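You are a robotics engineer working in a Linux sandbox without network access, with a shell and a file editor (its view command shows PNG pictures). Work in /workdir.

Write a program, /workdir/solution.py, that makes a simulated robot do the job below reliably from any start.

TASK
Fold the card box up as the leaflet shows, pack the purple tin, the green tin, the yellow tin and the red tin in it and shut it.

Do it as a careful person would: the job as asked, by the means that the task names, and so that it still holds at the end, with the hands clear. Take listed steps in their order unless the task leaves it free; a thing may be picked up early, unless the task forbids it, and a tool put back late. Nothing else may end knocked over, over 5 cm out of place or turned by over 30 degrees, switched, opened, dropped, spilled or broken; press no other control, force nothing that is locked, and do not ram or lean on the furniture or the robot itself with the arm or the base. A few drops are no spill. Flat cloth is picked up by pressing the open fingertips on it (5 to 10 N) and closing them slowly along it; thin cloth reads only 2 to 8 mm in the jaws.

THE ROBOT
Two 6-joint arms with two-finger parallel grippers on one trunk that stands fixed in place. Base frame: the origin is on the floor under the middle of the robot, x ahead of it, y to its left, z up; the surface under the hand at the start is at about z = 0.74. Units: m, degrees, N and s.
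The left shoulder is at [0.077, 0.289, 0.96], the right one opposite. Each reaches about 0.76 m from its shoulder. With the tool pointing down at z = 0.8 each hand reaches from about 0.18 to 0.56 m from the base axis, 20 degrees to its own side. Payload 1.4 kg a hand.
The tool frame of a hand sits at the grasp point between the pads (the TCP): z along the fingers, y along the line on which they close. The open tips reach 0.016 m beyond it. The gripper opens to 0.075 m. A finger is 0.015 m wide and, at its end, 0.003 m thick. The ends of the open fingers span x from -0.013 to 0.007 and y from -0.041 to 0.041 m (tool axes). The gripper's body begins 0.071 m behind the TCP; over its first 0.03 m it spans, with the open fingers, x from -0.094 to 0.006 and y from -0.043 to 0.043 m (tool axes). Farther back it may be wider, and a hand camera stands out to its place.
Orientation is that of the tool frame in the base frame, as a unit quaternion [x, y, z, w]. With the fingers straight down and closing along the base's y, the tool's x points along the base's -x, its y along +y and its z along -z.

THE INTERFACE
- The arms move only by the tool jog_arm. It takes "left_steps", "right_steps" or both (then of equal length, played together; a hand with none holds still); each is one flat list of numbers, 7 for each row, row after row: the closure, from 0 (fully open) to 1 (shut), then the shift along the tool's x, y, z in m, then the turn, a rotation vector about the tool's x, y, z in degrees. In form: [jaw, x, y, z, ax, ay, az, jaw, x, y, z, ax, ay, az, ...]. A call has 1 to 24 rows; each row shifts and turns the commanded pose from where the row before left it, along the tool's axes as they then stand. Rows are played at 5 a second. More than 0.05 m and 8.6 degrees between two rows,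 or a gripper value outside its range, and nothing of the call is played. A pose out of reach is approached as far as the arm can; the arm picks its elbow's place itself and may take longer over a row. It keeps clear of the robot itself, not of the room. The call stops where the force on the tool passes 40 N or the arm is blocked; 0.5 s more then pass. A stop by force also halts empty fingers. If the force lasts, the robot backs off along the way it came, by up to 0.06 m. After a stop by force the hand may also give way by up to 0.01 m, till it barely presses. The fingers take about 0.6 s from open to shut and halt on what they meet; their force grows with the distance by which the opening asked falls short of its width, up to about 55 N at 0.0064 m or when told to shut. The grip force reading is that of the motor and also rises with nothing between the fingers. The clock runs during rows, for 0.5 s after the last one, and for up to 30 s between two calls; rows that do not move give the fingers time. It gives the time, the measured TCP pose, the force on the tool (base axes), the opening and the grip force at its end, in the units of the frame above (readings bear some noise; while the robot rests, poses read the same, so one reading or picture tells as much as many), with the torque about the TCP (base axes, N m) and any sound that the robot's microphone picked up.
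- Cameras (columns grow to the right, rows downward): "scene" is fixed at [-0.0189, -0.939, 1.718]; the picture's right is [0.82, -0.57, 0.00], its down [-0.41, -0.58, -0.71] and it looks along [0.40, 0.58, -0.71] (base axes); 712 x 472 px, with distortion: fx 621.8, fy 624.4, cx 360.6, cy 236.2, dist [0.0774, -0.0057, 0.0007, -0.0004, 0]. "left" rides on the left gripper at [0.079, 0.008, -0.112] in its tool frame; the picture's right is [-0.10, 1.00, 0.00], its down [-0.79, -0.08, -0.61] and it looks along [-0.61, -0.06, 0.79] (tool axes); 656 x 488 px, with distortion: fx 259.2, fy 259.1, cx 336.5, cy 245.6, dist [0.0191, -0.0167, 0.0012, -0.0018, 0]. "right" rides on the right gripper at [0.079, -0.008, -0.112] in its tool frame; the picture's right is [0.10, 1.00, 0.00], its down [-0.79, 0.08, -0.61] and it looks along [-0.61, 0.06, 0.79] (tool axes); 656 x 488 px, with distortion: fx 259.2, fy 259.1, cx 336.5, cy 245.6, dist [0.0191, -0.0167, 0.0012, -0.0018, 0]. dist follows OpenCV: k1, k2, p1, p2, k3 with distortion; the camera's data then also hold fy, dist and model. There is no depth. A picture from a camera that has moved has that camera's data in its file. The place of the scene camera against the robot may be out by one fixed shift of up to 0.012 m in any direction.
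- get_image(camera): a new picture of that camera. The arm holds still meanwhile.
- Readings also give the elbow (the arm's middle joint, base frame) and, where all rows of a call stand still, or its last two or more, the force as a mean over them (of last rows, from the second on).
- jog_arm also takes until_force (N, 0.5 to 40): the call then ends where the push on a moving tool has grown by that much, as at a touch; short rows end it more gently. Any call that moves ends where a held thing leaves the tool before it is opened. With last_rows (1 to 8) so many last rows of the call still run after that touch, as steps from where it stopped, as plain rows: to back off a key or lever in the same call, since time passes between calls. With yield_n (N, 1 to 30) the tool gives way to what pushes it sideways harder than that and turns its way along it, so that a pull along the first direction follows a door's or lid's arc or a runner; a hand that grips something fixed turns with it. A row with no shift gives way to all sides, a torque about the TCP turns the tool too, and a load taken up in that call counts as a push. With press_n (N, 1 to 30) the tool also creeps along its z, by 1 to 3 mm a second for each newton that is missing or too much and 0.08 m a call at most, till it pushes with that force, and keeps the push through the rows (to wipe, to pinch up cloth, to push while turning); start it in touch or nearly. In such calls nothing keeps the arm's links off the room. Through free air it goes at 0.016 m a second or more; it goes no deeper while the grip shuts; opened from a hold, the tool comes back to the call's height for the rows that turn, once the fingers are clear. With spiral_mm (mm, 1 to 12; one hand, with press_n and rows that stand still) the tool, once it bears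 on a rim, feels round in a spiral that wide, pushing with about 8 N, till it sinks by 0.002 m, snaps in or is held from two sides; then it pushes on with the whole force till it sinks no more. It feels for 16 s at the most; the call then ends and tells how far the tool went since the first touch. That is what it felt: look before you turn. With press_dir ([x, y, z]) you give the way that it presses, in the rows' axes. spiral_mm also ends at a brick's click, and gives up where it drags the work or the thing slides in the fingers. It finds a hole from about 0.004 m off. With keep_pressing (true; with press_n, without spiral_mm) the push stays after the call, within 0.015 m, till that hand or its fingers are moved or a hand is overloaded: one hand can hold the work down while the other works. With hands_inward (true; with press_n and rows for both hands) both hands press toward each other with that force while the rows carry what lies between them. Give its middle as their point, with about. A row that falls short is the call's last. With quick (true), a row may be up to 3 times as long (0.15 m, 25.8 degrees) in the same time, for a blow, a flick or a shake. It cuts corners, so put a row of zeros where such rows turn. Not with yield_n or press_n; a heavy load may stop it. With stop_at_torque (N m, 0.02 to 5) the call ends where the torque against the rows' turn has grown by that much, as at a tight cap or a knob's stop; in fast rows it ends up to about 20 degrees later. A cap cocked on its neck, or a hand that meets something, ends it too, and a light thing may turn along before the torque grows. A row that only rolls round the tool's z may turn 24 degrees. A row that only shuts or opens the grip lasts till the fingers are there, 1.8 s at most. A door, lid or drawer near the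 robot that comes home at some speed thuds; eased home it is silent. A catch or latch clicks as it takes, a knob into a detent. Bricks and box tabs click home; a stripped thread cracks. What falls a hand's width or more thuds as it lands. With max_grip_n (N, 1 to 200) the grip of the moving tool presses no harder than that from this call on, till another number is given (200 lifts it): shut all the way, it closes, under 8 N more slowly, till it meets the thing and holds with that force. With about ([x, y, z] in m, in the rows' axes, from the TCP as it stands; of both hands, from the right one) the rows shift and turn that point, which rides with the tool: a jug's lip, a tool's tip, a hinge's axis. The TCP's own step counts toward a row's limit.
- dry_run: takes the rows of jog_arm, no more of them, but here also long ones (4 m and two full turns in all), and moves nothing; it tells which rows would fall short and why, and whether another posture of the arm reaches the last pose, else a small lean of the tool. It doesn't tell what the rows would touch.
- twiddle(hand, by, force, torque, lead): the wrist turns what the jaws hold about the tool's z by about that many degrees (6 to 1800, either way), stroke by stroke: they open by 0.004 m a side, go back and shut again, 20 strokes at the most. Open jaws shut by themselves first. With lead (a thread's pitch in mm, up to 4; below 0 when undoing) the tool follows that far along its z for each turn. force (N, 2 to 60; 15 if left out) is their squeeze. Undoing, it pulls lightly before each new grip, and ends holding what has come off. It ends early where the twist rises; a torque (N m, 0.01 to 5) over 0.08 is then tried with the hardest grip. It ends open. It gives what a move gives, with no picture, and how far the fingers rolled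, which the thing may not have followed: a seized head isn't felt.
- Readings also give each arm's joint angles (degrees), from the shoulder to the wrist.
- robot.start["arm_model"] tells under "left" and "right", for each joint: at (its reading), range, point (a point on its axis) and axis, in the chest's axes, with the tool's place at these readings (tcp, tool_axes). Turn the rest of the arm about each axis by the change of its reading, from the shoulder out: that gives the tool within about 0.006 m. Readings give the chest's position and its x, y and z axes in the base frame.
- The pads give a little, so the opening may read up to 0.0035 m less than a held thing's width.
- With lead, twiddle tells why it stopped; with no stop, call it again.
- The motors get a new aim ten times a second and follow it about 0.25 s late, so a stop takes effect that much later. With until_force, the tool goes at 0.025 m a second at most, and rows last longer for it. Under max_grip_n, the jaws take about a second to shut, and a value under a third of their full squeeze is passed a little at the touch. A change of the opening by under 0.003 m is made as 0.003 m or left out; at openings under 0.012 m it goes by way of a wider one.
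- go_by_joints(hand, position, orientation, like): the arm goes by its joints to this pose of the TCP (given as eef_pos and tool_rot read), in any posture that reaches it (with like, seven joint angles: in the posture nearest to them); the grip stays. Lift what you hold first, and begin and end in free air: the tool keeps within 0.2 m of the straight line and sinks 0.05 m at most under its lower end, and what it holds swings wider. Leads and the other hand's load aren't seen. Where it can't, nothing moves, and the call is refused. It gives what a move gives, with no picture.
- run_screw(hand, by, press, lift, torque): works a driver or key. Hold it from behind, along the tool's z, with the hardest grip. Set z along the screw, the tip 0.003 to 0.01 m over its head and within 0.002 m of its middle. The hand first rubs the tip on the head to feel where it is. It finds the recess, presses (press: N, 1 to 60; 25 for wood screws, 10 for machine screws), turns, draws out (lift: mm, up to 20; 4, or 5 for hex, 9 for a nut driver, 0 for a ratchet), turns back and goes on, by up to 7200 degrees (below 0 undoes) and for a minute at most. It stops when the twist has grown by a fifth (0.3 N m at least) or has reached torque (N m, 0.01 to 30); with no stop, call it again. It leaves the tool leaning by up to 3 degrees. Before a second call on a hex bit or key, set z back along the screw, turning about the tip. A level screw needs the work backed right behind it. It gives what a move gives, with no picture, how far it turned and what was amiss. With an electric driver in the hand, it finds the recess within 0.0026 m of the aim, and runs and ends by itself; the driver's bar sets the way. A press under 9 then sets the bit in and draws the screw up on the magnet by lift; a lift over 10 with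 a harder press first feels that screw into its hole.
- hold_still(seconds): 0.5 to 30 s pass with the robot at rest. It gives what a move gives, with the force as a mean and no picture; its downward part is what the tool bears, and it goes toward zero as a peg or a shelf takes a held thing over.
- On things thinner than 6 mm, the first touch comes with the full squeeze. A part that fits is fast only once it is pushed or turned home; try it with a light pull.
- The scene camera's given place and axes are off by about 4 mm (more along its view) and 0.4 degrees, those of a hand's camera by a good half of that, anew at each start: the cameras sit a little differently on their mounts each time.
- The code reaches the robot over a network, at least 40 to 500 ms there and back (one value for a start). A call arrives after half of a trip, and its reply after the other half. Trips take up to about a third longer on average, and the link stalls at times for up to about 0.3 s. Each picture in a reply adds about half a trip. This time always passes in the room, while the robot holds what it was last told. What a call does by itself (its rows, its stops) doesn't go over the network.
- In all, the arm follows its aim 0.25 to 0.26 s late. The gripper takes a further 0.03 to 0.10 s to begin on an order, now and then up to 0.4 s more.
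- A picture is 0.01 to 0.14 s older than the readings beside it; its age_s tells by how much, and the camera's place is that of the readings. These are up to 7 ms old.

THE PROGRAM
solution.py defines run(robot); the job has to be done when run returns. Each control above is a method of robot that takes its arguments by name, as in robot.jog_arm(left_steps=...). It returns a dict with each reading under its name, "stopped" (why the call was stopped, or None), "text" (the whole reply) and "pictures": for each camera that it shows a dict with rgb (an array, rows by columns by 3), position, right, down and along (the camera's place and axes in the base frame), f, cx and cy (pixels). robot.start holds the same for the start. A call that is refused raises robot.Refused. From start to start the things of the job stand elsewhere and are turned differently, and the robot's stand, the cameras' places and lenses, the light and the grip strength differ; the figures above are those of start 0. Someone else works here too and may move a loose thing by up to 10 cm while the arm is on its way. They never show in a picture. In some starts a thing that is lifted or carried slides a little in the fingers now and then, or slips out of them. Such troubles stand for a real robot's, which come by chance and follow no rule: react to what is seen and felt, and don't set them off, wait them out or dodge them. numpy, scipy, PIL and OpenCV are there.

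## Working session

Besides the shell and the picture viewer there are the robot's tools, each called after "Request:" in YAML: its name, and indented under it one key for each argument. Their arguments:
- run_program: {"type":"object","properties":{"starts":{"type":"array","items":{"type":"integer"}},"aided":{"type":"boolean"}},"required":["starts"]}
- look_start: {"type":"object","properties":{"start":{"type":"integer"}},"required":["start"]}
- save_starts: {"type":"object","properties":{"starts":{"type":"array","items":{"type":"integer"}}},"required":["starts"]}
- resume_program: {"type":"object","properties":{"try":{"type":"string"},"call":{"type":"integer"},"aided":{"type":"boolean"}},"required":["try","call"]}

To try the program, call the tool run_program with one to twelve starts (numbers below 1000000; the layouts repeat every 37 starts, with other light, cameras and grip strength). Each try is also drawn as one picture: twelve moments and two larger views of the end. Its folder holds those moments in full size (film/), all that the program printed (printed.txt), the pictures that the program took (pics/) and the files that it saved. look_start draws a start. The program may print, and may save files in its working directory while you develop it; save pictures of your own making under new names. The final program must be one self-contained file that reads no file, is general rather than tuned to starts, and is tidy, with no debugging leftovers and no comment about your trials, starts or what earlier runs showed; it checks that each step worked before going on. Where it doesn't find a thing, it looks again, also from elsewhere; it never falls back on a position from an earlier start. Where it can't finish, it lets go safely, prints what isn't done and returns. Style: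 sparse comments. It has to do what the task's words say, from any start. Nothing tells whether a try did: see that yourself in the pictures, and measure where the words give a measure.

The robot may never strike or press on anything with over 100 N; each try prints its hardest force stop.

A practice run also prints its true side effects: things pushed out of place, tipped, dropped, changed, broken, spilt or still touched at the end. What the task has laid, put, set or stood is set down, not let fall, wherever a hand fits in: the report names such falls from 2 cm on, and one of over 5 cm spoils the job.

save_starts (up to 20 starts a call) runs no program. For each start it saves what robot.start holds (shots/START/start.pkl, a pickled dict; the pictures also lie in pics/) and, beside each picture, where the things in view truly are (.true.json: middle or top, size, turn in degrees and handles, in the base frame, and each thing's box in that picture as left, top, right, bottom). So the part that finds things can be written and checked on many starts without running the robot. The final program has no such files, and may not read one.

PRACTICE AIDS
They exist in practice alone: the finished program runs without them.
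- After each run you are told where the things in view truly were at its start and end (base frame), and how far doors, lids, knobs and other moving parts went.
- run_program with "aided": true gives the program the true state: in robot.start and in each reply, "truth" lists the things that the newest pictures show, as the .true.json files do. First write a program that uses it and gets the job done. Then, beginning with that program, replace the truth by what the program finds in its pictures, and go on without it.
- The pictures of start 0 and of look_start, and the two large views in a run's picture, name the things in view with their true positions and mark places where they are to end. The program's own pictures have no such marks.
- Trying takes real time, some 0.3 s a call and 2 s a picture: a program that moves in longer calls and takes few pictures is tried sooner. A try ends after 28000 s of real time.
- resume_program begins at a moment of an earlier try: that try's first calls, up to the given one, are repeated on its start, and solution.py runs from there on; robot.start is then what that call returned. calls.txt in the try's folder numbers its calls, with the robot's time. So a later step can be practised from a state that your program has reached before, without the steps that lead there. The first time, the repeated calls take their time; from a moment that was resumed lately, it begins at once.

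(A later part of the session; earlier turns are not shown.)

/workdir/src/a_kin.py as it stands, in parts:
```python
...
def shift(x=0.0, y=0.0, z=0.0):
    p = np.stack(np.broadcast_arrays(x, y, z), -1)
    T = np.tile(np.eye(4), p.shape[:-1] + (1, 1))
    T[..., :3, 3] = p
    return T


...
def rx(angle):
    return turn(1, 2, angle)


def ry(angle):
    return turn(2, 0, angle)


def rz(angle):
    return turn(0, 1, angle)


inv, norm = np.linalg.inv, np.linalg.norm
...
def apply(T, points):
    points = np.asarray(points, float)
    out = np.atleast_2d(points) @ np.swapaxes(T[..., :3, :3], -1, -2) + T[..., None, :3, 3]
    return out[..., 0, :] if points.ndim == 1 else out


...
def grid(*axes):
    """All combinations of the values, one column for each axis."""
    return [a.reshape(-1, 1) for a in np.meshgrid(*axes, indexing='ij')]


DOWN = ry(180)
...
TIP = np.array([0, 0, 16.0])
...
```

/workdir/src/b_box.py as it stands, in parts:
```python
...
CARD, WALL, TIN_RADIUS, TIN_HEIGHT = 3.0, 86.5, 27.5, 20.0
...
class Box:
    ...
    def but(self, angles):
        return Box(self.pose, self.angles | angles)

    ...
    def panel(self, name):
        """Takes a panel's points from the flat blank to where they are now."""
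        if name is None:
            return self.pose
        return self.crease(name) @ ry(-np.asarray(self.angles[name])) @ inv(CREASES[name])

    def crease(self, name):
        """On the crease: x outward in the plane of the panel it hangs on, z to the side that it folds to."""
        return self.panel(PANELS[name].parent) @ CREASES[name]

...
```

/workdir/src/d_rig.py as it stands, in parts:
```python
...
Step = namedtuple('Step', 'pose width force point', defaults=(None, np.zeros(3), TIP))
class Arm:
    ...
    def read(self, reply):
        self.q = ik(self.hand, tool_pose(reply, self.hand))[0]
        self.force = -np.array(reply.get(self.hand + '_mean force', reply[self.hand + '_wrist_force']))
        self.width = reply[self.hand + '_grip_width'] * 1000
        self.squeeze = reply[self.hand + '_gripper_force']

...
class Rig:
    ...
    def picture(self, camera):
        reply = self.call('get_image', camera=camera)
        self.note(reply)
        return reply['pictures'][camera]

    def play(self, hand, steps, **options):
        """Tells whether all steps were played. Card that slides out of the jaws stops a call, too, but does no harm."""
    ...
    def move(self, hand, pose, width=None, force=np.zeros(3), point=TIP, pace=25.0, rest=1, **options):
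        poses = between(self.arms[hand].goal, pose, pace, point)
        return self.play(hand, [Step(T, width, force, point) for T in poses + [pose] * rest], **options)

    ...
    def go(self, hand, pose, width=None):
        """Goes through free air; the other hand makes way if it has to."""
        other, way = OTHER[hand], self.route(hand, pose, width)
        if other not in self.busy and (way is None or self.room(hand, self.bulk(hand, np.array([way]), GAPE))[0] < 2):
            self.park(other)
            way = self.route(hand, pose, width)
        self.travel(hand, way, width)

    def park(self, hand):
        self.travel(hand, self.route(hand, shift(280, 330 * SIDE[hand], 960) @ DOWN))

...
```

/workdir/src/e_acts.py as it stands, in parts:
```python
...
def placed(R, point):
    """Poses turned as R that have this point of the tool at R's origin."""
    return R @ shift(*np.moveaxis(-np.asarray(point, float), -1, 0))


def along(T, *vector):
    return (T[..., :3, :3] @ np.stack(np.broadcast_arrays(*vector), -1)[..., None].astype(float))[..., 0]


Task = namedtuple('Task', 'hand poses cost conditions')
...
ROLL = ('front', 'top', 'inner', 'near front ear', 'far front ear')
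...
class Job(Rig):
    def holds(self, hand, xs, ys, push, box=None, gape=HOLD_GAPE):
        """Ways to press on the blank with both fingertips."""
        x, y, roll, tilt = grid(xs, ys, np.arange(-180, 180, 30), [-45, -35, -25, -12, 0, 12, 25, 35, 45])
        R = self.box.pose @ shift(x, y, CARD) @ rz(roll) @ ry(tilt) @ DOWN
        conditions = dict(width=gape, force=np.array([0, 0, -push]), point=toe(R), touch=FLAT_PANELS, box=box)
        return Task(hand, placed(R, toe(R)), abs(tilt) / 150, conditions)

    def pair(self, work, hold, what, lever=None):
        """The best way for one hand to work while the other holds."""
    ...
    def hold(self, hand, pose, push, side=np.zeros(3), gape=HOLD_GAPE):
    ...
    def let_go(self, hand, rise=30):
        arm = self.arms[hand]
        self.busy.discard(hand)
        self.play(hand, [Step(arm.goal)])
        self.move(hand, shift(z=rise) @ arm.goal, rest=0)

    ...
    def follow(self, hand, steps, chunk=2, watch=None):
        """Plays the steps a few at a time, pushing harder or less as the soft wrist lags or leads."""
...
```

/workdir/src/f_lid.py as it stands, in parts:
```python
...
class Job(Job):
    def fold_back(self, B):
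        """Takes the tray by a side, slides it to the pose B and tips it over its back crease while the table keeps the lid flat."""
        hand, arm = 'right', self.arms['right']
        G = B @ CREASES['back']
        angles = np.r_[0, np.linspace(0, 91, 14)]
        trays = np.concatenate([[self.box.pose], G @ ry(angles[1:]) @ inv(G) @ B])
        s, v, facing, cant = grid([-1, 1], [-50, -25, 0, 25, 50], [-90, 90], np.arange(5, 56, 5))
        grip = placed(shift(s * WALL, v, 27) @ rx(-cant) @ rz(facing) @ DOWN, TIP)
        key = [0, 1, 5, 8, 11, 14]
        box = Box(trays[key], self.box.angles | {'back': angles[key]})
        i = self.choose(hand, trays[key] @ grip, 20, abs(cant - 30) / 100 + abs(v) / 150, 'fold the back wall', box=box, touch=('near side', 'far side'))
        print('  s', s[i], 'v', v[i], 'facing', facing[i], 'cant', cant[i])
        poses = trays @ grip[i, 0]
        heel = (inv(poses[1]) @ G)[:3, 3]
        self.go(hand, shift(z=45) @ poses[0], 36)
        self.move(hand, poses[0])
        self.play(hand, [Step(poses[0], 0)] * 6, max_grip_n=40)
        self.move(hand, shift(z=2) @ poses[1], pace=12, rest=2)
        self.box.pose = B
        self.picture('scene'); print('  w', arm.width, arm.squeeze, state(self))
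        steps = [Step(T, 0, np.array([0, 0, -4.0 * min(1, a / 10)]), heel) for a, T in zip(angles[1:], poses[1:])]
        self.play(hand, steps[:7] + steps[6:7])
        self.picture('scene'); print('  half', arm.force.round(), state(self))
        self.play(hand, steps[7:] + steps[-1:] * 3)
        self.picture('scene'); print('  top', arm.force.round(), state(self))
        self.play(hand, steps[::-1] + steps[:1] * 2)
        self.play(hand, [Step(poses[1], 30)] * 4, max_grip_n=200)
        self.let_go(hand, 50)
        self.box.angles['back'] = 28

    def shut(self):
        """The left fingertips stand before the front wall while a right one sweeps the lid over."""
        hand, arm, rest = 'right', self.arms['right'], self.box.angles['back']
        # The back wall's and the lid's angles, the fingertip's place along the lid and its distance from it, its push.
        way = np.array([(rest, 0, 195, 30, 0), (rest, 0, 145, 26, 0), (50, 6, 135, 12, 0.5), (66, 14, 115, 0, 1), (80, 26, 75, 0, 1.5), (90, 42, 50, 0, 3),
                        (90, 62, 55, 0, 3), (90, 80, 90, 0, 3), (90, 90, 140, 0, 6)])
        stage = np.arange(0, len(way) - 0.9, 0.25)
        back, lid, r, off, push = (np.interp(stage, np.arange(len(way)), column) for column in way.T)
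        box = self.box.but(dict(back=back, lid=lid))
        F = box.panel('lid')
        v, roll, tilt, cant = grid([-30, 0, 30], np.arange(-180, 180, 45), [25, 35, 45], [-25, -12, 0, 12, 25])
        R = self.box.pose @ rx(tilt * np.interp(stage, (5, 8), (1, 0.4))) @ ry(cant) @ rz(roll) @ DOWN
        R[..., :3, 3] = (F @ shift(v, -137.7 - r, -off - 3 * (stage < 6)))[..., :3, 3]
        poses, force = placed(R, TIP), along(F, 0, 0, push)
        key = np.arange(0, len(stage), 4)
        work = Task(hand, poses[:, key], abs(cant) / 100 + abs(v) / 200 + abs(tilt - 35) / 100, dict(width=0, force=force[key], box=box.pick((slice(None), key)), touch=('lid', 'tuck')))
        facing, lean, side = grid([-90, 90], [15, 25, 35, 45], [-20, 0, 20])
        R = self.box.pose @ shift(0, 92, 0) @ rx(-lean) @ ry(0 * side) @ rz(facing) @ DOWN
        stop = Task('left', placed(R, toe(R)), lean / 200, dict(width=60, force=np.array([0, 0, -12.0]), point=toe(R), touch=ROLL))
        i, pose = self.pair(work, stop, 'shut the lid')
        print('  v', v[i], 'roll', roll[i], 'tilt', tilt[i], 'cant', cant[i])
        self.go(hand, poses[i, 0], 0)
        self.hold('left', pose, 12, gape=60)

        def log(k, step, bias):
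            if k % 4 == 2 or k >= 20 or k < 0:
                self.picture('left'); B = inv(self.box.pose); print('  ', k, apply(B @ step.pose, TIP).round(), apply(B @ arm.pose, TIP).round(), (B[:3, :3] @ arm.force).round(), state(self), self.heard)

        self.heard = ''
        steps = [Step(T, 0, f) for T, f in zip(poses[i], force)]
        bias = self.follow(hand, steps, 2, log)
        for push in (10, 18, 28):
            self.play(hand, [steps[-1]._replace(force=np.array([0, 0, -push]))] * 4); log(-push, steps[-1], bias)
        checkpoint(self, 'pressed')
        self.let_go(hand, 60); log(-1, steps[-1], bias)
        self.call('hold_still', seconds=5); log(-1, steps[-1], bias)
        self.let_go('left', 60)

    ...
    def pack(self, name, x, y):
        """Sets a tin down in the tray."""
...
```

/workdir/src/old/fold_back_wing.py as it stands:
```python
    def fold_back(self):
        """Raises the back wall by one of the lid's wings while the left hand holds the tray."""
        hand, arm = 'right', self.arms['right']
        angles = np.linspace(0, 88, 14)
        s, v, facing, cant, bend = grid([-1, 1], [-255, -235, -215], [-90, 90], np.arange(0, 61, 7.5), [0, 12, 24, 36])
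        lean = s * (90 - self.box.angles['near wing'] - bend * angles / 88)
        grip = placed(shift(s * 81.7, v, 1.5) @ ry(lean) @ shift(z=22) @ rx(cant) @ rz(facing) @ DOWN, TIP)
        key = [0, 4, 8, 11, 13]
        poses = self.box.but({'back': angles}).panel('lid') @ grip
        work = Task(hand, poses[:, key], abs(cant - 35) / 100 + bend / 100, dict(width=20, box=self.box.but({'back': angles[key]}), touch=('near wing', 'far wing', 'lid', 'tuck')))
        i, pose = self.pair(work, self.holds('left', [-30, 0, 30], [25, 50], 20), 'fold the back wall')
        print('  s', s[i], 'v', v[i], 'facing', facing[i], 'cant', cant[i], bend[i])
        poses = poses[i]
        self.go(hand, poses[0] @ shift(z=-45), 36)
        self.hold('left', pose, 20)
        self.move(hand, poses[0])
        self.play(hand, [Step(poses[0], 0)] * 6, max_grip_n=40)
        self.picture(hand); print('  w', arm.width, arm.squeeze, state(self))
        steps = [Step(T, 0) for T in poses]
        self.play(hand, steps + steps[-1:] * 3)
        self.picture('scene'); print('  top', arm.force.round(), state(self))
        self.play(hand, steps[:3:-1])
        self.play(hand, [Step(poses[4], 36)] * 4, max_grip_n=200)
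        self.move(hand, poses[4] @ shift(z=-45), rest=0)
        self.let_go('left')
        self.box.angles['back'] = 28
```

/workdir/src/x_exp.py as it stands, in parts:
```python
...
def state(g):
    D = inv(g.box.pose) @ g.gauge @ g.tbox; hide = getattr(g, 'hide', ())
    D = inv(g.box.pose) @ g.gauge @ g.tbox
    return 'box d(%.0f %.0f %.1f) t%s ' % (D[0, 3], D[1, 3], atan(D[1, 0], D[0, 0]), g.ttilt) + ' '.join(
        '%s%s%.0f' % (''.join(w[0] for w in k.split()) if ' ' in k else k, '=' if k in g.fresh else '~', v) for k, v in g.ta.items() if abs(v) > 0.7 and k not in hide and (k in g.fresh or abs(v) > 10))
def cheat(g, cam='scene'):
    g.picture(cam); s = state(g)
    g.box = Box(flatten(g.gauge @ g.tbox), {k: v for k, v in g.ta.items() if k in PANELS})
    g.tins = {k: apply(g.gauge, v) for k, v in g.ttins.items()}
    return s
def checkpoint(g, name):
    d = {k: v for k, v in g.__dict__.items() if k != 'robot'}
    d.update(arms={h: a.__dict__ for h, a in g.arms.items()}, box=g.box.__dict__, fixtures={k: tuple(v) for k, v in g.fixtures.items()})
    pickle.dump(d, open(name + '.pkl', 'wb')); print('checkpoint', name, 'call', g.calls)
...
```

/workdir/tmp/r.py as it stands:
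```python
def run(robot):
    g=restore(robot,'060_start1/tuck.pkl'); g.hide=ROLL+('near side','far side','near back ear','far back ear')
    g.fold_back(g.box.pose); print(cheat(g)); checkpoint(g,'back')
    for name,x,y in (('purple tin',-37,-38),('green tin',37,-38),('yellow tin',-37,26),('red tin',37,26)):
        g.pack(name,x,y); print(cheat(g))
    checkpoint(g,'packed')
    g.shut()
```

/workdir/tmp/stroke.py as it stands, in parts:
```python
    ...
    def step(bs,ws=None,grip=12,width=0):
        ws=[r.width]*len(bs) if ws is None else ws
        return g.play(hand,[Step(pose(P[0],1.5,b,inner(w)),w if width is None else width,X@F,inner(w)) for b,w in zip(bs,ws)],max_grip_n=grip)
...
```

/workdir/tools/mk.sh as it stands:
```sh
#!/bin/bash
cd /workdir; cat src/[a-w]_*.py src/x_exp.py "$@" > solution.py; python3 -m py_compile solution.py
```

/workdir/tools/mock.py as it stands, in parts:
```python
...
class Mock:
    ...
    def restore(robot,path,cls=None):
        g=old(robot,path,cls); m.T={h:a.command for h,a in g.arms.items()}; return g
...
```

```bash
cd /workdir; python3 - <<'E'
s=open('src/f_lid.py').read()
a,b=s.index('    def fold_back(self, B):'),s.index('    def shut(self):')
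new='''    def fold_back(self):
        """Raises the back wall by one of the lid's wings, which pivots in the jaws, while the left hand holds the tray."""
        hand, arm = 'right', self.arms['right']
        angles = np.linspace(0, 88, 14)
        s, v, facing, first, last = grid([-1, 1], [-255, -235, -215], [-90, 90], [-15, 0, 15, 30], [15, 25, 35, 45, 55])
        lean = s * (90 - self.box.angles['near wing'])
        grip = placed(shift(s * 81.7, v, 1.5) @ ry(lean) @ shift(z=20) @ rx(first + (last - first) * angles / 88) @ rz(facing) @ DOWN, (0, 0, 8))
        key = [0, 4, 8, 11, 13]
        poses = self.box.but({'back': angles}).panel('lid') @ grip
        work = Task(hand, poses[:, key], abs(last - first) / 150, dict(width=20, box=self.box.but({'back': angles[key]}), touch=('near wing', 'far wing')))
        i, pose = self.pair(work, self.holds('left', [-30, 0, 30], [25, 50], 20), 'fold the back wall')
        print('  s', s[i], 'v', v[i], 'facing', facing[i], 'cant', first[i], last[i])
        poses = poses[i]
        self.go(hand, poses[0] @ shift(z=-45), 36)
        self.hold('left', pose, 20)
        self.move(hand, poses[0])
        self.play(hand, [Step(poses[0], 0)] * 6, max_grip_n=20)
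        self.picture(hand); print('  w', arm.width, arm.squeeze, state(self))
        steps = [Step(T, 0) for T in poses]
        self.play(hand, steps + steps[-1:] * 3)
        self.picture('scene'); print('  top', arm.force.round(), state(self))
        self.play(hand, steps[:4:-1])
        self.play(hand, [Step(poses[5], 36)] * 4, max_grip_n=200)
        self.move(hand, poses[5] @ shift(z=-45), rest=0)
        self.let_go('left')
        self.box.angles['back'] = 28

'''
open('src/f_lid.py','w').write(s[:a]+new+s[b:])
E
sed -i 's/g.fold_back(g.box.pose);/g.fold_back();/' tmp/r.py; tools/mk.sh tmp/r.py; time python3 tools/mock.py 1 2>&1 | cut -c1-150 | grep -v "^   *-\?[0-9]"
```

```text
  why right 109 j4[4]=-1.04 tuck[4]=0.68 near wing[4]=1.12
  why right 104 j4[4]=-1.04 tuck[4]=0.68 near wing[4]=1.12
Traceback (most recent call last):
  File "/workdir/tools/mock.py", line 35, in <module>
    S.run(m); print('rows',m.rows)
    ~~~~~^^^
  File "/workdir/solution.py", line 1240, in run
    g.fold_back(); print(cheat(g)); checkpoint(g,'back')
    ~~~~~~~~~~~^^
  File "/workdir/solution.py", line 1001, in fold_back
    i, pose = self.pair(work, self.holds('left', [-30, 0, 30], [25, 50], 20), 'fold the back wall')
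              ~~~~~~~~~^^^^^^^^^^^^^^^^^^^^^^^^^^^^^^^^^^^^^^^^^^^^^^^^^^^^^^^^^^^^^^^^^^^^^^^^^^^^
  File "/workdir/solution.py", line 704, in pair
    raise Trouble(f'found no way for the {(hold if len(a) else work).hand} hand to {what}')
solution.Trouble: found no way for the right hand to fold the back wall
real	0m1.152s
user	0m1.023s
sys	0m0.199s
```

```bash
cd /workdir; python3 - <<'E'
s=open('src/f_lid.py').read()
a,b=s.index('    def fold_back(self):'),s.index('    def shut(self):')
new='''    def tipped(self, angle):
        G = self.box.crease('back')
        return Box(G @ ry(angle) @ inv(G) @ self.box.pose, self.box.angles | {'back': angle})

    def fold_back(self):
        """The right hand pins the lid while a left fingertip tips the tray up onto its back wall."""
        hand, arm = 'left', self.arms['left']
        angles = np.r_[0, 0, 0, np.linspace(0, 93, 21)]
        off = np.r_[14, 6, 0, np.zeros(21)]
        push = np.r_[0, 0, 2, np.full(21, 4.0)]
        trays = self.tipped(angles).pose
        v, roll, first, last, cant = grid([-30, 0, 30], [-180, -135, -90, -45, 0], [25, 35, 45], [0, 20, 40], [-30, -15, 0, 15, 30])
        R = self.box.pose @ rx(-(first + (last - first) * angles / 90)) @ ry(cant) @ rz(roll) @ DOWN
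        R[..., :3, 3] = (trays @ shift(v, WALL + 5 + off, 36))[..., :3, 3]
        poses, force = placed(R, TIP), along(trays, 0, -push, 0)
        key = [0, 3, 8, 13, 18, 23]
        work = Task(hand, poses[:, key], abs(cant) / 100 + abs(v) / 200 + abs(first - 45) / 100 + abs(last - 20) / 200 + abs(roll + 90) / 400,
                    dict(width=0, force=force[key], box=self.tipped(angles[key]), touch=ROLL))
        i, pose = self.pair(work, self.holds('right', [-20, 0, 20], [-235, -210, -185], 20, self.tipped(90)), 'fold the back wall')
        print('  v', v[i], 'roll', roll[i], 'tilt', first[i], last[i], 'cant', cant[i])
        steps = [Step(T, 0, f) for T, f in zip(poses[i], force)]

        def log(k, step, bias):
            if k % 4 == 2 or k < 0:
                self.picture('scene'); B = inv(self.box.pose); print('  ', k, apply(B @ step.pose, TIP).round(), apply(B @ arm.pose, TIP).round(), (B[:3, :3] @ arm.force).round(), state(self))

        self.go(hand, shift(z=35) @ steps[0].pose, 0)
        self.hold('right', pose, 20)
        self.move(hand, steps[0].pose)
        bias = self.follow(hand, steps, 2, log)
        self.play(hand, [step._replace(force=step.force * k / 12) for k, step in list(enumerate(steps[11:]))[::-1]])
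        self.move(hand, shift(*along(trays[11], 0, 25, 0)) @ steps[11].pose)
        log(-1, steps[11], bias)
        checkpoint(self, 'tipped')
        self.let_go('right')
        log(-2, steps[11], bias)
        over = poses[i, 3:16][::-1].copy()
        over[:, :3, 3] += along(trays[3:16][::-1], 0, -8, 24)
        self.move(hand, shift(z=25) @ over[0])
        self.play(hand, [Step(T) for T in over])
        log(-3, steps[3], bias)
        self.let_go(hand, 40)
        self.box.angles['back'] = 28

'''
open('src/f_lid.py','w').write(s[:a]+new+s[b:])
E
tools/mk.sh tmp/r.py; time python3 tools/mock.py 1 2>&1 | cut -c1-150 | grep -v "^   *-\?[0-9]"
```

```text
  pair fold the back wall left work 1.50 hold 1.23 gap 1.41 cost 0.18
  v [0] roll [-90] tilt [45] [40] cant [0]
  hold right [ -14. -237.   -2.] tilt 12 [0. 0. 0.]
checkpoint tipped call 497

checkpoint back call 505
  plan pack the purple tin left score 0.95 of 0.95
  roll [45] tilt [0] spin [30]
  held 0.0 0.1 -0.2 [ 0.1  0.1 -0.2]

  why right 380 reach[0]=-1.79 far side[1]=-0.59 far back ear[1]=-0.50
  why right 311 reach[0]=-1.79 far side[1]=-0.51 j6[0]=-0.28
  plan pack the green tin left score 0.22 of 0.31
  roll [-90] tilt [-12] spin [0]
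  held 0.0 0.1 -0.2 [ 0.1  0.1 -0.2]

  why right 414 reach[0]=-1.65 j6[0]=-1.43 purple tin[1]=-0.31
  why right 345 reach[0]=-1.65 j6[0]=-1.43 purple tin[1]=-0.66
  plan pack the yellow tin left score 0.52 of 0.52
  roll [-60] tilt [0] spin [0]
  held 0.0 0.1 -0.2 [ 0.1  0.1 -0.2]

  why right 379 reach[0]=-4.07 j6[0]=-2.67 green tin[1]=-0.79
  why right 310 reach[0]=-4.07 j6[0]=-2.67 far side[1]=-0.51
  plan pack the red tin left score 0.61 of 0.61
  roll [-120] tilt [0] spin [0]
  held 0.0 0.1 -0.2 [ 0.1  0.1 -0.2]

checkpoint packed call 538
  pair shut the lid right work 0.36 hold 0.55 gap 0.15 cost 0.45
  v [0] roll [0] tilt [25] cant [-12]
  hold left [-24. 119. -23.] tilt 45 [ 0.  0. -0.]
checkpoint pressed call 578
rows 474
real	0m4.498s
user	0m4.452s
sys	0m0.223s
```

Request:
resume_program:
  try: "060_start1"
  call: 470
  aided: true

```text
start 1: the program crashed; ended at 880 s after 95 calls; force stops 0; side effects: none; picture: runs/063_start1/film.png
truly, at the start (base frame, m): card box middle [0.372, -0.068, 0.741], turned 170.0 degrees; purple tin middle [0.247, 0.244, 0.75], turned 68.0 degrees; card box inside top [0.372, -0.07, 0.743], turned 170.0 degrees; green tin middle [0.344, 0.269, 0.75], turned -8.0 degrees; yellow tin middle [0.422, 0.243, 0.75], turned -84.0 degrees; red tin middle [0.509, 0.229, 0.75], turned -97.0 degrees; card box right side middle [0.262, -0.049, 0.741], turned to 0.0 degrees (shut 90.0, open 0.0); card box right front ear middle [0.281, 0.061, 0.741], turned to -0.0 degrees (shut 90.0, open 0.0); card box front wall middle [0.392, 0.042, 0.741], turned to -0.0 degrees (shut 90.0, open 0.0); card box wall top middle [0.396, 0.071, 0.741], turned to -0.0 degrees (shut 90.0, open 0.0); card box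 right back ear middle [0.243, -0.16, 0.741], turned to 0.0 degrees (shut 90.0, open 0.0); card box inner wall middle [0.401, 0.099, 0.741], turned to -0.0 degrees (shut 90.0, open 0.0); card box back wall middle [0.353, -0.179, 0.741], turned to -0.0 degrees (shut 90.0, open 0.0); card box left side middle [0.483, -0.087, 0.741], turned to 0.0 degrees (shut 90.0, open 0.0); card box left front ear middle [0.502, 0.023, 0.741], turned to -0.0 degrees (shut 90.0, open 0.0); card box right lid wing middle [0.234, -0.27, 0.741], turned to 0.0 degrees (shut 90.0, open 0.0)
truly, at the end (base frame, m): card box middle [0.384, 0.012, 0.741], turned 176.0 degrees; purple tin middle [0.342, -0.027, 0.753], turned 37.0 degrees; card box inside top [0.384, 0.01, 0.743], turned 176.0 degrees; green tin middle [0.418, -0.03, 0.753], turned -9.0 degrees; yellow tin middle [0.351, 0.041, 0.753], turned -84.0 degrees; red tin middle [0.422, 0.03, 0.753], turned -97.0 degrees; card box lid middle [0.368, -0.205, 0.765], turned to -2.8 degrees (shut 90.0, open 0.0); card box lid flap middle [0.363, -0.278, 0.798], turned to 98.8 degrees (shut 90.0, open 0.0); card box left lid wing middle [0.447, -0.211, 0.785], turned to 98.2 degrees (shut 90.0, open 0.0); card box wall top middle [0.391, 0.095, 0.792], turned to 90.8 degrees (shut 90.0, open 0.0); card box right lid wing middle [0.289, -0.199, 0.785], turned to 98.4 degrees (shut 90.0, open 0.0); card box left side middle [0.471, 0.005, 0.767], turned to 89.6 degrees (shut 90.0, open 0.0); card box left front ear middle [0.448, 0.091, 0.767], turned to 89.6 degrees (shut 90.0, open 0.0); card box inner wall middle [0.39, 0.091, 0.767], turned to 88.4 degrees (shut 90.0, open 0.0); card box front wall middle [0.391, 0.099, 0.767],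 turned to 89.5 degrees (shut 90.0, open 0.0); card box back wall middle [0.376, -0.099, 0.747], turned to 11.9 degrees (shut 90.0, open 0.0)
truly, parts that move: card box right side turns from 90 (shut) to 0 (open) degrees: 0 at the start, 0 to 91.4 on the way, 91.4 at the end; card box right front ear turns from 90 (shut) to 0 (open) degrees: -0 at the start, -0 to -0 on the way, -0 at the end; card box front wall turns from 90 (shut) to 0 (open) degrees: -0 at the start, -0 to 90.5 on the way, 89.5 at the end; card box wall top turns from 90 (shut) to 0 (open) degrees: -0 at the start, -0 to 91 on the way, 90.8 at the end; card box right back ear turns from 90 (shut) to 0 (open) degrees: 0 at the start, 0 to 93.5 on the way, 92.4 at the end; card box inner wall turns from 90 (shut) to 0 (open) degrees: -0 at the start, -0 to 88.4 on the way, 88.4 at the end; card box back wall turns from 90 (shut) to 0 (open) degrees: -0 at the start, -0 to 90.6 on the way, 11.9 at the end; card box left side turns from 90 (shut) to 0 (open) degrees: 0 at the start, 0 to 89.7 on the way, 89.6 at the end
(-0 -13 -0.1) t31 back=31 nw=98 fw=98 tuck=99
checkpoint tipped call 500
   -2 [ -0.  34. 137.] [  0.  54. 151.] [-1.  0.  2.] box d(-1 -5 -0.1) t19 back=29 nw=98 lid=-1 fw=98 tuck=99
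   -3 [-0. 92. 36.] [-4. 86. 60.] [-0.  1. -2.] box d(1 -1 -0.1) t3 back=14 nw=98 lid=-3 fw=98 tuck=99
box d(1 -1 -0.1) t3 back=14 nw=98 lid=-3 fw=98 tuck=99
checkpoint back call 509
  plan pack the purple tin left score 0.95 of 0.95
  roll [45] tilt [0] spin [30]
  held 54.4 18.1 -2.49 [ 0.22 -0.2   1.7 ]
  land left -5 F -0.6 -> -8.3 rise 1.4 [-0.5 -0.2]
box d(0 -0 0.0) t0 back=12 nw=98 lid=-3 fw=98 tuck=99
  why right 380 reach[0]=-1.76 far side[1]=-0.59 far back ear[1]=-0.52
  why right 311 reach[0]=-1.76 far side[1]=-0.51 j6[0]=-0.29
  plan pack the green tin left score 0.22 of 0.31
  roll [-90] tilt [-12] spin [0]
  held 54.4 16.5 -0.32 [-0.17  0.64  1.55]
  land left -5 F -0.3 -> -5.3 rise -1.7 [ 0.3 -0.5]
box d(0 0 -0.2) t0 back=12 nw=98 lid=-3 fw=98 tuck=99
  why right 276 reach[0]=-1.59 j6[0]=-1.47 near back ear[1]=-0.37
  why right 414 reach[0]=-1.59 j6[0]=-1.47 far side[1]=-0.13
  plan pack the yellow tin left score 0.52 of 0.54
  roll [-60] tilt [0] spin [0]
  held 54.4 17.2 -1.92 [-0.32 -0.27  1.67]
  land left -2.5 F -0.1 -> -3.8 rise 0.1 [ 1.1 -0.3]
box d(0 0 0.0) t0 back=12 nw=98 lid=-3 fw=98 tuck=99
  why right 34 reach[0]=-4.03 j6[0]=-2.70 top[0]=-0.50
  why right 379 reach[0]=-4.03 j6[0]=-2.70 green tin[1]=-0.79
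  plan pack the red tin left score 0.51 of 0.55
  roll [-120] tilt [0] spin [0]
  held 54.4 17.5 -0.79 [-0.4   0.16  1.91]
  land left -5 F -0.7 -> -5.0 rise -2.5 [ 0.2 -1.9]
box d(0 0 -0.1) t0 back=12 nw=98 lid=-3 fw=98 tuck=99
checkpoint packed call 565
  why right 196 tuck[1]=0.20 rack[0]=0.36 lid[4]=0.55
  why right 76 tuck[1]=0.20 near wing[1]=0.36 rack[0]=0.45
  pair shut the lid right work 0.20 hold 0.55 gap -0.75 cost 0.45
Traceback (most recent call last):
  File "solution.py", line 1261, in run
    g.shut()
    ~~~~~~^^
  File "solution.py", line 1054, in shut
    i, pose = self.pair(work, stop, 'shut the lid')
              ~~~~~~~~~^^^^^^^^^^^^^^^^^^^^^^^^^^^^
  File "solution.py", line 711, in pair
    raise Trouble(f'found no room for both hands to {what}')
<run_path>.Trouble: found no room for both hands to shut the lid
```

```bash
cd /workdir; head -14 runs/063_start1/printed.txt | cut -c1-170; grep -n "tuck\|flap\|lid" runs/063_start1/*.txt | grep -v printed | head -3 | cut -c1-300
```

```text
  pair fold the back wall left work 1.50 hold 1.23 gap 1.41 cost 0.18
  v [0] roll [-90] tilt [45] [40] cant [0]
  land right -0.5 F -0.8 -> -6.5 rise 0.6 [-3.4  1.7]
  hold right [  -2. -232.    3.] tilt 12 [ -0.  -1. -21.]
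   2 [-0. 92. 36.] [ 1. 89. 37.] [-1. -3. -1.] box d(0 -0 0.1) t2 back=2 nw=98 fw=98 tuck=99
   6 [-0. 71. 91.] [-0. 69. 91.] [-1. -2.  0.] box d(0 -4 -0.1) t16 back=11 nw=98 lid=6 fw=98 tuck=99
   10 [ -0.  34. 137.] [  2.  34. 136.] [-1. -4. -1.] box d(0 -16 -0.1) t34 back=27 nw=98 lid=7 fw=98 tuck=99
   14 [ -0. -15. 168.] [  0. -13. 166.] [ 1. -3.  0.] box d(0 -34 -0.1) t52 back=47 nw=98 lid=5 fw=98 tuck=99
   18 [ -0. -72. 182.] [ -1. -72. 183.] [ 1. -2. -3.] box d(0 -60 -0.1) t72 back=71 nw=98 fw=98 tuck=99
   22 [  -0. -130.  177.] [  -0. -130.  181.] [ 0. -3. -5.] box d(-0 -88 -0.1) t91 back=91 nw=98 fw=98 tuck=99
   -1 [ -0.  34. 137.] [  0.  55. 151.] [1. 1. 1.] box d(-0 -13 -0.1) t31 back=31 nw=98 fw=98 tuck=99
checkpoint tipped call 500
   -2 [ -0.  34. 137.] [  0.  54. 151.] [-1.  0.  2.] box d(-1 -5 -0.1) t19 back=29 nw=98 lid=-1 fw=98 tuck=99
   -3 [-0. 92. 36.] [-4. 86. 60.] [-0.  1. -2.] box d(1 -1 -0.1) t3 back=14 nw=98 lid=-3 fw=98 tuck=99
```

View /workdir/runs/063_start1/film.png

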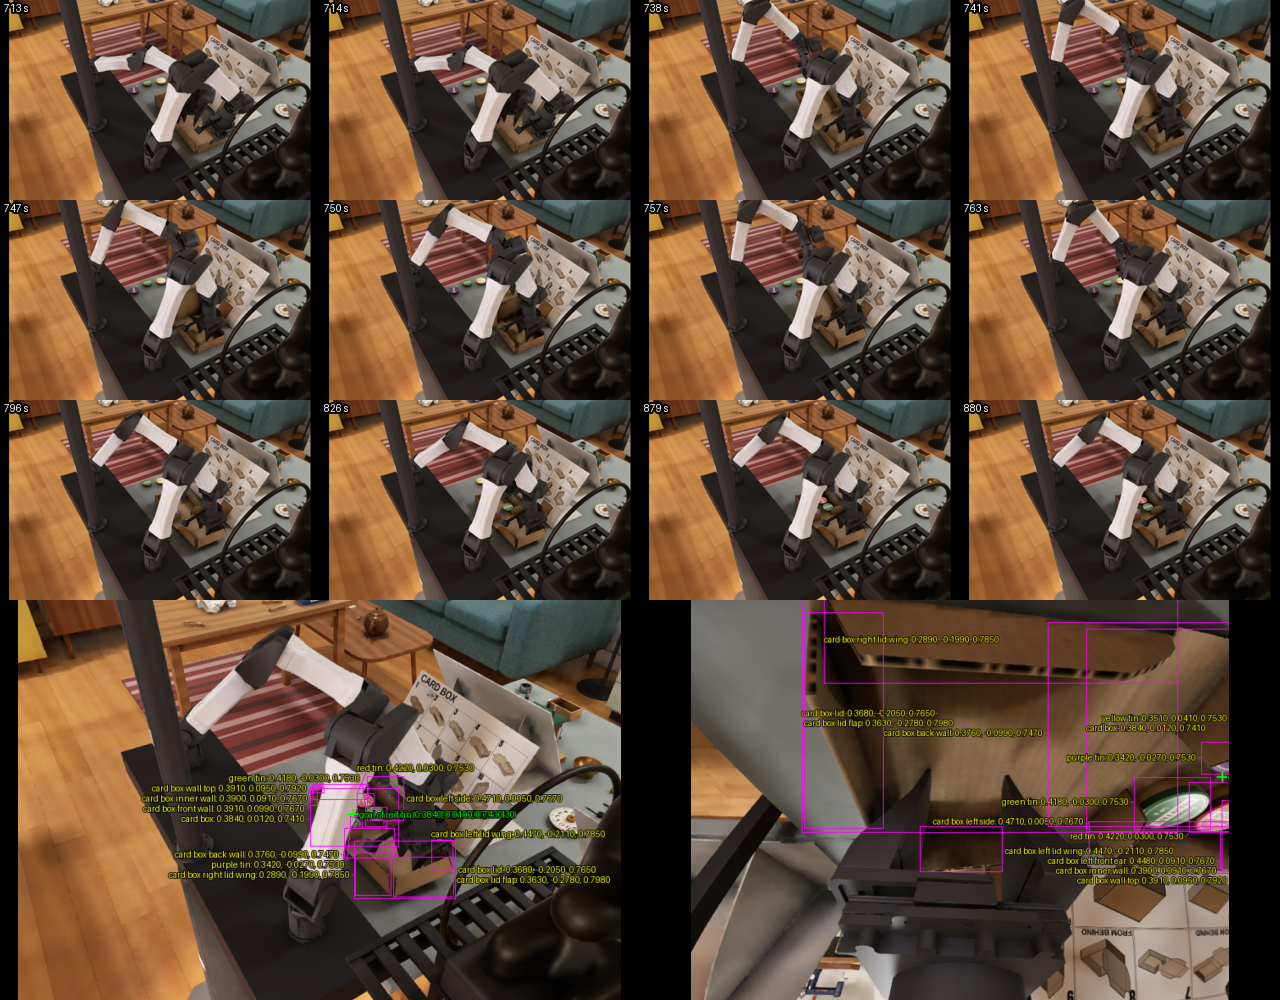

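```bash
cd /workdir
python3 - <<'E'
s=open('src/f_lid.py').read()
s=s.replace("key = np.arange(0, len(stage), 4)\n        work = Task(hand, poses[:, key], abs(cant) / 100 + abs(v) / 200 + abs(tilt - 35)","key = np.arange(0, len(stage) - 4, 4)\n        work = Task(hand, poses[:, key], abs(cant) / 100 + abs(v) / 200 + abs(tilt - 35)")
s=s.replace("(90, 62, 55, 0, 3), (90, 80, 90, 0, 3), (90, 90, 140, 0, 6)])","(90, 62, 50, 0, 3), (90, 84, 65, 0, 4), (90, 90, 140, 0, 6)])")
s=s.replace("""        bias = self.follow(hand, steps, 2, log)
        for push in (10""","""        bias = self.follow(hand, steps[:-4], 2, log)
        checkpoint(self, 'swept')
        self.let_go('left', 70); self.park('left')
        bias = self.follow(hand, steps[-4:], 2, log)
        for push in (10""")
s=s.replace("""log(-1, steps[-1], bias)
        self.let_go('left', 60)""","""log(-1, steps[-1], bias)""")
s=s.replace("self.picture('left'); B = inv(self.box.pose); print('  ', k, apply(B @ step.pose, TIP).round(), apply(B @ arm.pose, TIP).round(), (B[:3, :3] @ arm.force).round(), state(self), self.heard)","self.picture('left' if 'left' in self.busy else 'scene'); B = inv(self.box.pose); print('  ', k, apply(B @ step.pose, TIP).round(), apply(B @ arm.pose, TIP).round(), (B[:3, :3] @ arm.force).round(), state(self), self.heard)")
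open('src/f_lid.py','w').write(s)
E
cat > tmp/r.py <<'E'
def run(robot):
    g=restore(robot,'063_start1/packed.pkl'); g.hide=ROLL+('near side','far side','near back ear','far back ear')
    g.move('right',shift(z=120)@g.arms['right'].goal); print(cheat(g))
    g.box.angles['back']=max(g.box.angles['back'],18); g.box.angles['lid']=0
    g.shut()
E
tools/mk.sh tmp/r.py; time python3 tools/mock.py 1 2>&1 | cut -c1-150 | grep -v "^   *-\?[0-9]"
```

```text
  pair shut the lid right work 0.49 hold 0.55 gap 2.27 cost 0.45
  v [0] roll [45] tilt [25] cant [-12]
  hold left [-18. 125. -26.] tilt 45 [ 0.  0. -0.]
checkpoint swept call 596
checkpoint pressed call 608
rows 126
real	0m1.340s
user	0m1.192s
sys	0m0.192s
```

Request:
resume_program:
  try: "063_start1"
  call: 565
  aided: true

```text
start 1: the program ran to its end; ended at 945 s after 52 calls; force stops 0; side effects: none; picture: runs/064_start1/film.png
truly, at the start (base frame, m): card box middle [0.372, -0.068, 0.741], turned 170.0 degrees; purple tin middle [0.247, 0.244, 0.75], turned 68.0 degrees; card box inside top [0.372, -0.07, 0.743], turned 170.0 degrees; green tin middle [0.344, 0.269, 0.75], turned -8.0 degrees; yellow tin middle [0.422, 0.243, 0.75], turned -84.0 degrees; red tin middle [0.509, 0.229, 0.75], turned -97.0 degrees; card box right side middle [0.262, -0.049, 0.741], turned to 0.0 degrees (shut 90.0, open 0.0); card box right front ear middle [0.281, 0.061, 0.741], turned to -0.0 degrees (shut 90.0, open 0.0); card box front wall middle [0.392, 0.042, 0.741], turned to -0.0 degrees (shut 90.0, open 0.0); card box wall top middle [0.396, 0.071, 0.741], turned to -0.0 degrees (shut 90.0, open 0.0); card box right back ear middle [0.243, -0.16, 0.741], turned to 0.0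 degrees (shut 90.0, open 0.0); card box inner wall middle [0.401, 0.099, 0.741], turned to -0.0 degrees (shut 90.0, open 0.0); card box back wall middle [0.353, -0.179, 0.741], turned to -0.0 degrees (shut 90.0, open 0.0); card box left side middle [0.483, -0.087, 0.741], turned to 0.0 degrees (shut 90.0, open 0.0); card box left front ear middle [0.502, 0.023, 0.741], turned to -0.0 degrees (shut 90.0, open 0.0); card box right lid wing middle [0.234, -0.27, 0.741], turned to 0.0 degrees (shut 90.0, open 0.0)
truly, at the end (base frame, m): card box middle [0.385, 0.008, 0.741], turned 176.0 degrees; purple tin middle [0.343, -0.031, 0.753], turned 37.0 degrees; card box inside top [0.385, 0.006, 0.743], turned 176.0 degrees; green tin middle [0.419, -0.034, 0.753], turned -9.0 degrees; yellow tin middle [0.351, 0.037, 0.753], turned -84.0 degrees; red tin middle [0.422, 0.027, 0.753], turned -97.0 degrees; card box wall top middle [0.391, 0.091, 0.792], turned to 90.7 degrees (shut 90.0, open 0.0); card box inner wall middle [0.39, 0.087, 0.767], turned to 88.5 degrees (shut 90.0, open 0.0); card box front wall middle [0.391, 0.094, 0.767], turned to 89.5 degrees (shut 90.0, open 0.0); card box right front ear middle [0.334, 0.095, 0.766], turned to 89.6 degrees (shut 90.0, open 0.0); card box right side middle [0.299, 0.014, 0.767], turned to 91.4 degrees (shut 90.0, open 0.0); card box left side middle [0.471, 0.002, 0.767], turned to 89.6 degrees (shut 90.0, open 0.0); card box right back ear middle [0.322, -0.07, 0.766], turned to 92.4 degrees (shut 90.0, open 0.0); card box left back ear middle [0.437, -0.079, 0.767], turned to 91.4 degrees (shut 90.0, open 0.0); card box back wall middle [0.377, -0.104, 0.746], turned to 9.3 degrees (shut 90.0, open 0.0); box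 leaflet middle [0.627, -0.041, 0.873], turned -93.0 degrees
truly, parts that move: card box right side turns from 90 (shut) to 0 (open) degrees: 0 at the start, 0 to 91.4 on the way, 91.4 at the end; card box right front ear turns from 90 (shut) to 0 (open) degrees: -0 at the start, -0 to 89.6 on the way, 89.6 at the end; card box front wall turns from 90 (shut) to 0 (open) degrees: -0 at the start, -0 to 90.5 on the way, 89.5 at the end; card box wall top turns from 90 (shut) to 0 (open) degrees: -0 at the start, -0 to 91 on the way, 90.7 at the end; card box right back ear turns from 90 (shut) to 0 (open) degrees: 0 at the start, 0 to 93.5 on the way, 92.4 at the end; card box inner wall turns from 90 (shut) to 0 (open) degrees: -0 at the start, -0 to 88.5 on the way, 88.5 at the end; card box back wall turns from 90 (shut) to 0 (open) degrees: -0 at the start, -0 to 90.6 on the way, 9.3 at the end; card box left side turns from 90 (shut) to 0 (open) degrees: 0 at the start, 0 to 89.7 on the way, 89.6 at the end
box d(0 0 0.0) t0 back~12 nw=98 lid=-3 fw=98 tuck=99
  pair shut the lid right work 0.49 hold 0.55 gap 2.27 cost 0.45
  v [0] roll [45] tilt [25] cant [-12]
  land left -0.5 F -1.1 -> -8.4 rise 0.2 [1.6 0. ]
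  hold left [ 2. 92.  1.] tilt 45 [  3.  -4. -13.]
   2 [  -0. -295.   36.] [  -0. -300.   35.] [-0.  1. -3.] box d(0 -3 0.2) t0 back~12 nw=98 lid=-3 fw=98 tuck=110 
   6 [  -0. -234.  122.] [  -2. -227.  121.] [-1.  0.  1.] box d(1 -3 0.5) t0 back=9 nw=98 lid=-1 fw=98 tuck=99 
   10 [  -0. -151.  160.] [  -1. -145.  160.] [ 2.  1. -0.] box d(1 -3 0.5) t0 back=9 nw=98 lid=-1 fw=98 tuck~99 
   14 [ -0. -89. 136.] [ -2. -88. 135.] [1. 1. 0.] box d(1 -3 0.5) t0 back=9 nw=98 lid=-1 fw~98 tuck~99 
   18 [ -0. -60. 101.] [ -4. -59. 100.] [ 0.  1. -0.] box d(1 -3 0.5) t0 back=9 nw=98 lid=-1 fw~98 tuck~99 
   20 [ -0. -53.  90.] [ -2. -53.  89.] [2. 2. 0.] box d(1 -3 0.5) t0 back=9 nw=98 lid=-1 fw~98 tuck~99 
   22 [ -0. -47.  84.] [  1. -46.  82.] [ 1.  2. -1.] box d(1 -3 0.4) t0 back=9 nw=98 lid=-1 fw~98 tuck~99 
   24 [ -0. -37.  75.] [ -2. -40.  71.] [ 1.  2. -0.] box d(1 -3 0.4) t0 back=9 nw=98 lid=-1 fw~98 tuck~99 
   26 [ -0. -27.  66.] [ -1. -28.  63.] [1. 3. 0.] box d(1 -3 0.4) t0 back=9 nw=98 lid=-1 fw~98 tuck~99 
   28 [ -0. -22.  61.] [ -0. -24.  59.] [2. 3. 0.] box d(1 -3 0.4) t0 back=9 nw=98 lid=-1 fw~98 tuck~99 
checkpoint swept call 600
   2 [-0. 54. 54.] [-5. 55. 49.] [3. 3. 0.] box d(1 -4 0.2) t0 back=9 nw~98 lid=-1 fw~98 tuck~99 
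   -10 [-0. 54. 54.] [-14.  48.  42.] [ 2.  3. -0.] box d(1 -4 0.2) t0 back=9 nw~98 lid=-1 fw~98 tuck~99 
   -18 [-0. 54. 54.] [-23.  39.  33.] [-0. -0. -1.] box d(1 -4 0.2) t0 back=9 nw=98 lid=-1 fw~98 tuck~99 
   -28 [-0. 54. 54.] [-29.  33.  26.] [-1. -0. -7.] box d(1 -4 0.2) t0 back=9 nw=98 lid=-1 fw~98 tuck~99 
checkpoint pressed call 612
   -1 [-0. 54. 54.] [ -2.  65. 111.] [0. 0. 3.] box d(1 -4 0.2) t0 back=9 nw~98 lid=-1 fw~98 tuck~99 
   -1 [-0. 54. 54.] [ -3.  63. 114.] [0. 0. 1.] box d(1 -4 0.2) t0 back=9 nw~98 lid=-1 fw~98 tuck~99
```

```bash
cd /workdir
cat > tmp/r.py <<'E'
def run(robot):
    g=restore(robot,'063_start1/tipped.pkl'); g.hide=ROLL+('near side','far side','near back ear','far back ear')
    g.let_go('right',130); print(cheat(g)) if 0 else None
    g.picture('scene'); print(state(g))
    angles=np.linspace(45,0,8); R=g.arms['left'].goal
    over=np.tile(R,(8,1,1)); over[:,:3,3]=0; over=placed(shift(*(g.tipped(angles).pose@shift(0,83,60))[:,:3,3].T)@over,TIP)
    g.move('left',shift(z=40)@g.arms['left'].goal); g.move('left',over[0]); g.play('left',[Step(T) for T in over]); g.let_go('left',50)
    print(cheat(g)); checkpoint(g,'back')
    for name,x,y in (('purple tin',-37,-38),('green tin',37,-38),('yellow tin',-37,26),('red tin',37,26)):
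        g.pack(name,x,y)
    print(cheat(g)); checkpoint(g,'packed')
    g.box.angles['back']=max(g.box.angles['back'],18); g.box.angles['lid']=0
    g.shut()
E
tools/mk.sh tmp/r.py; time python3 tools/mock.py 1 2>&1 | cut -c1-150 | grep -v "^   *-\?[0-9]" | tail -8
```

```text
checkpoint packed call 541
  pair shut the lid right work 0.51 hold 0.55 gap 2.27 cost 0.45
  v [0] roll [45] tilt [25] cant [-12]
  hold left [-24. 119. -23.] tilt 45 [ 0.  0. -0.]
checkpoint swept call 571
checkpoint pressed call 583
rows 397
real	0m3.348s
user	0m2.997s
sys	0m0.340s
```

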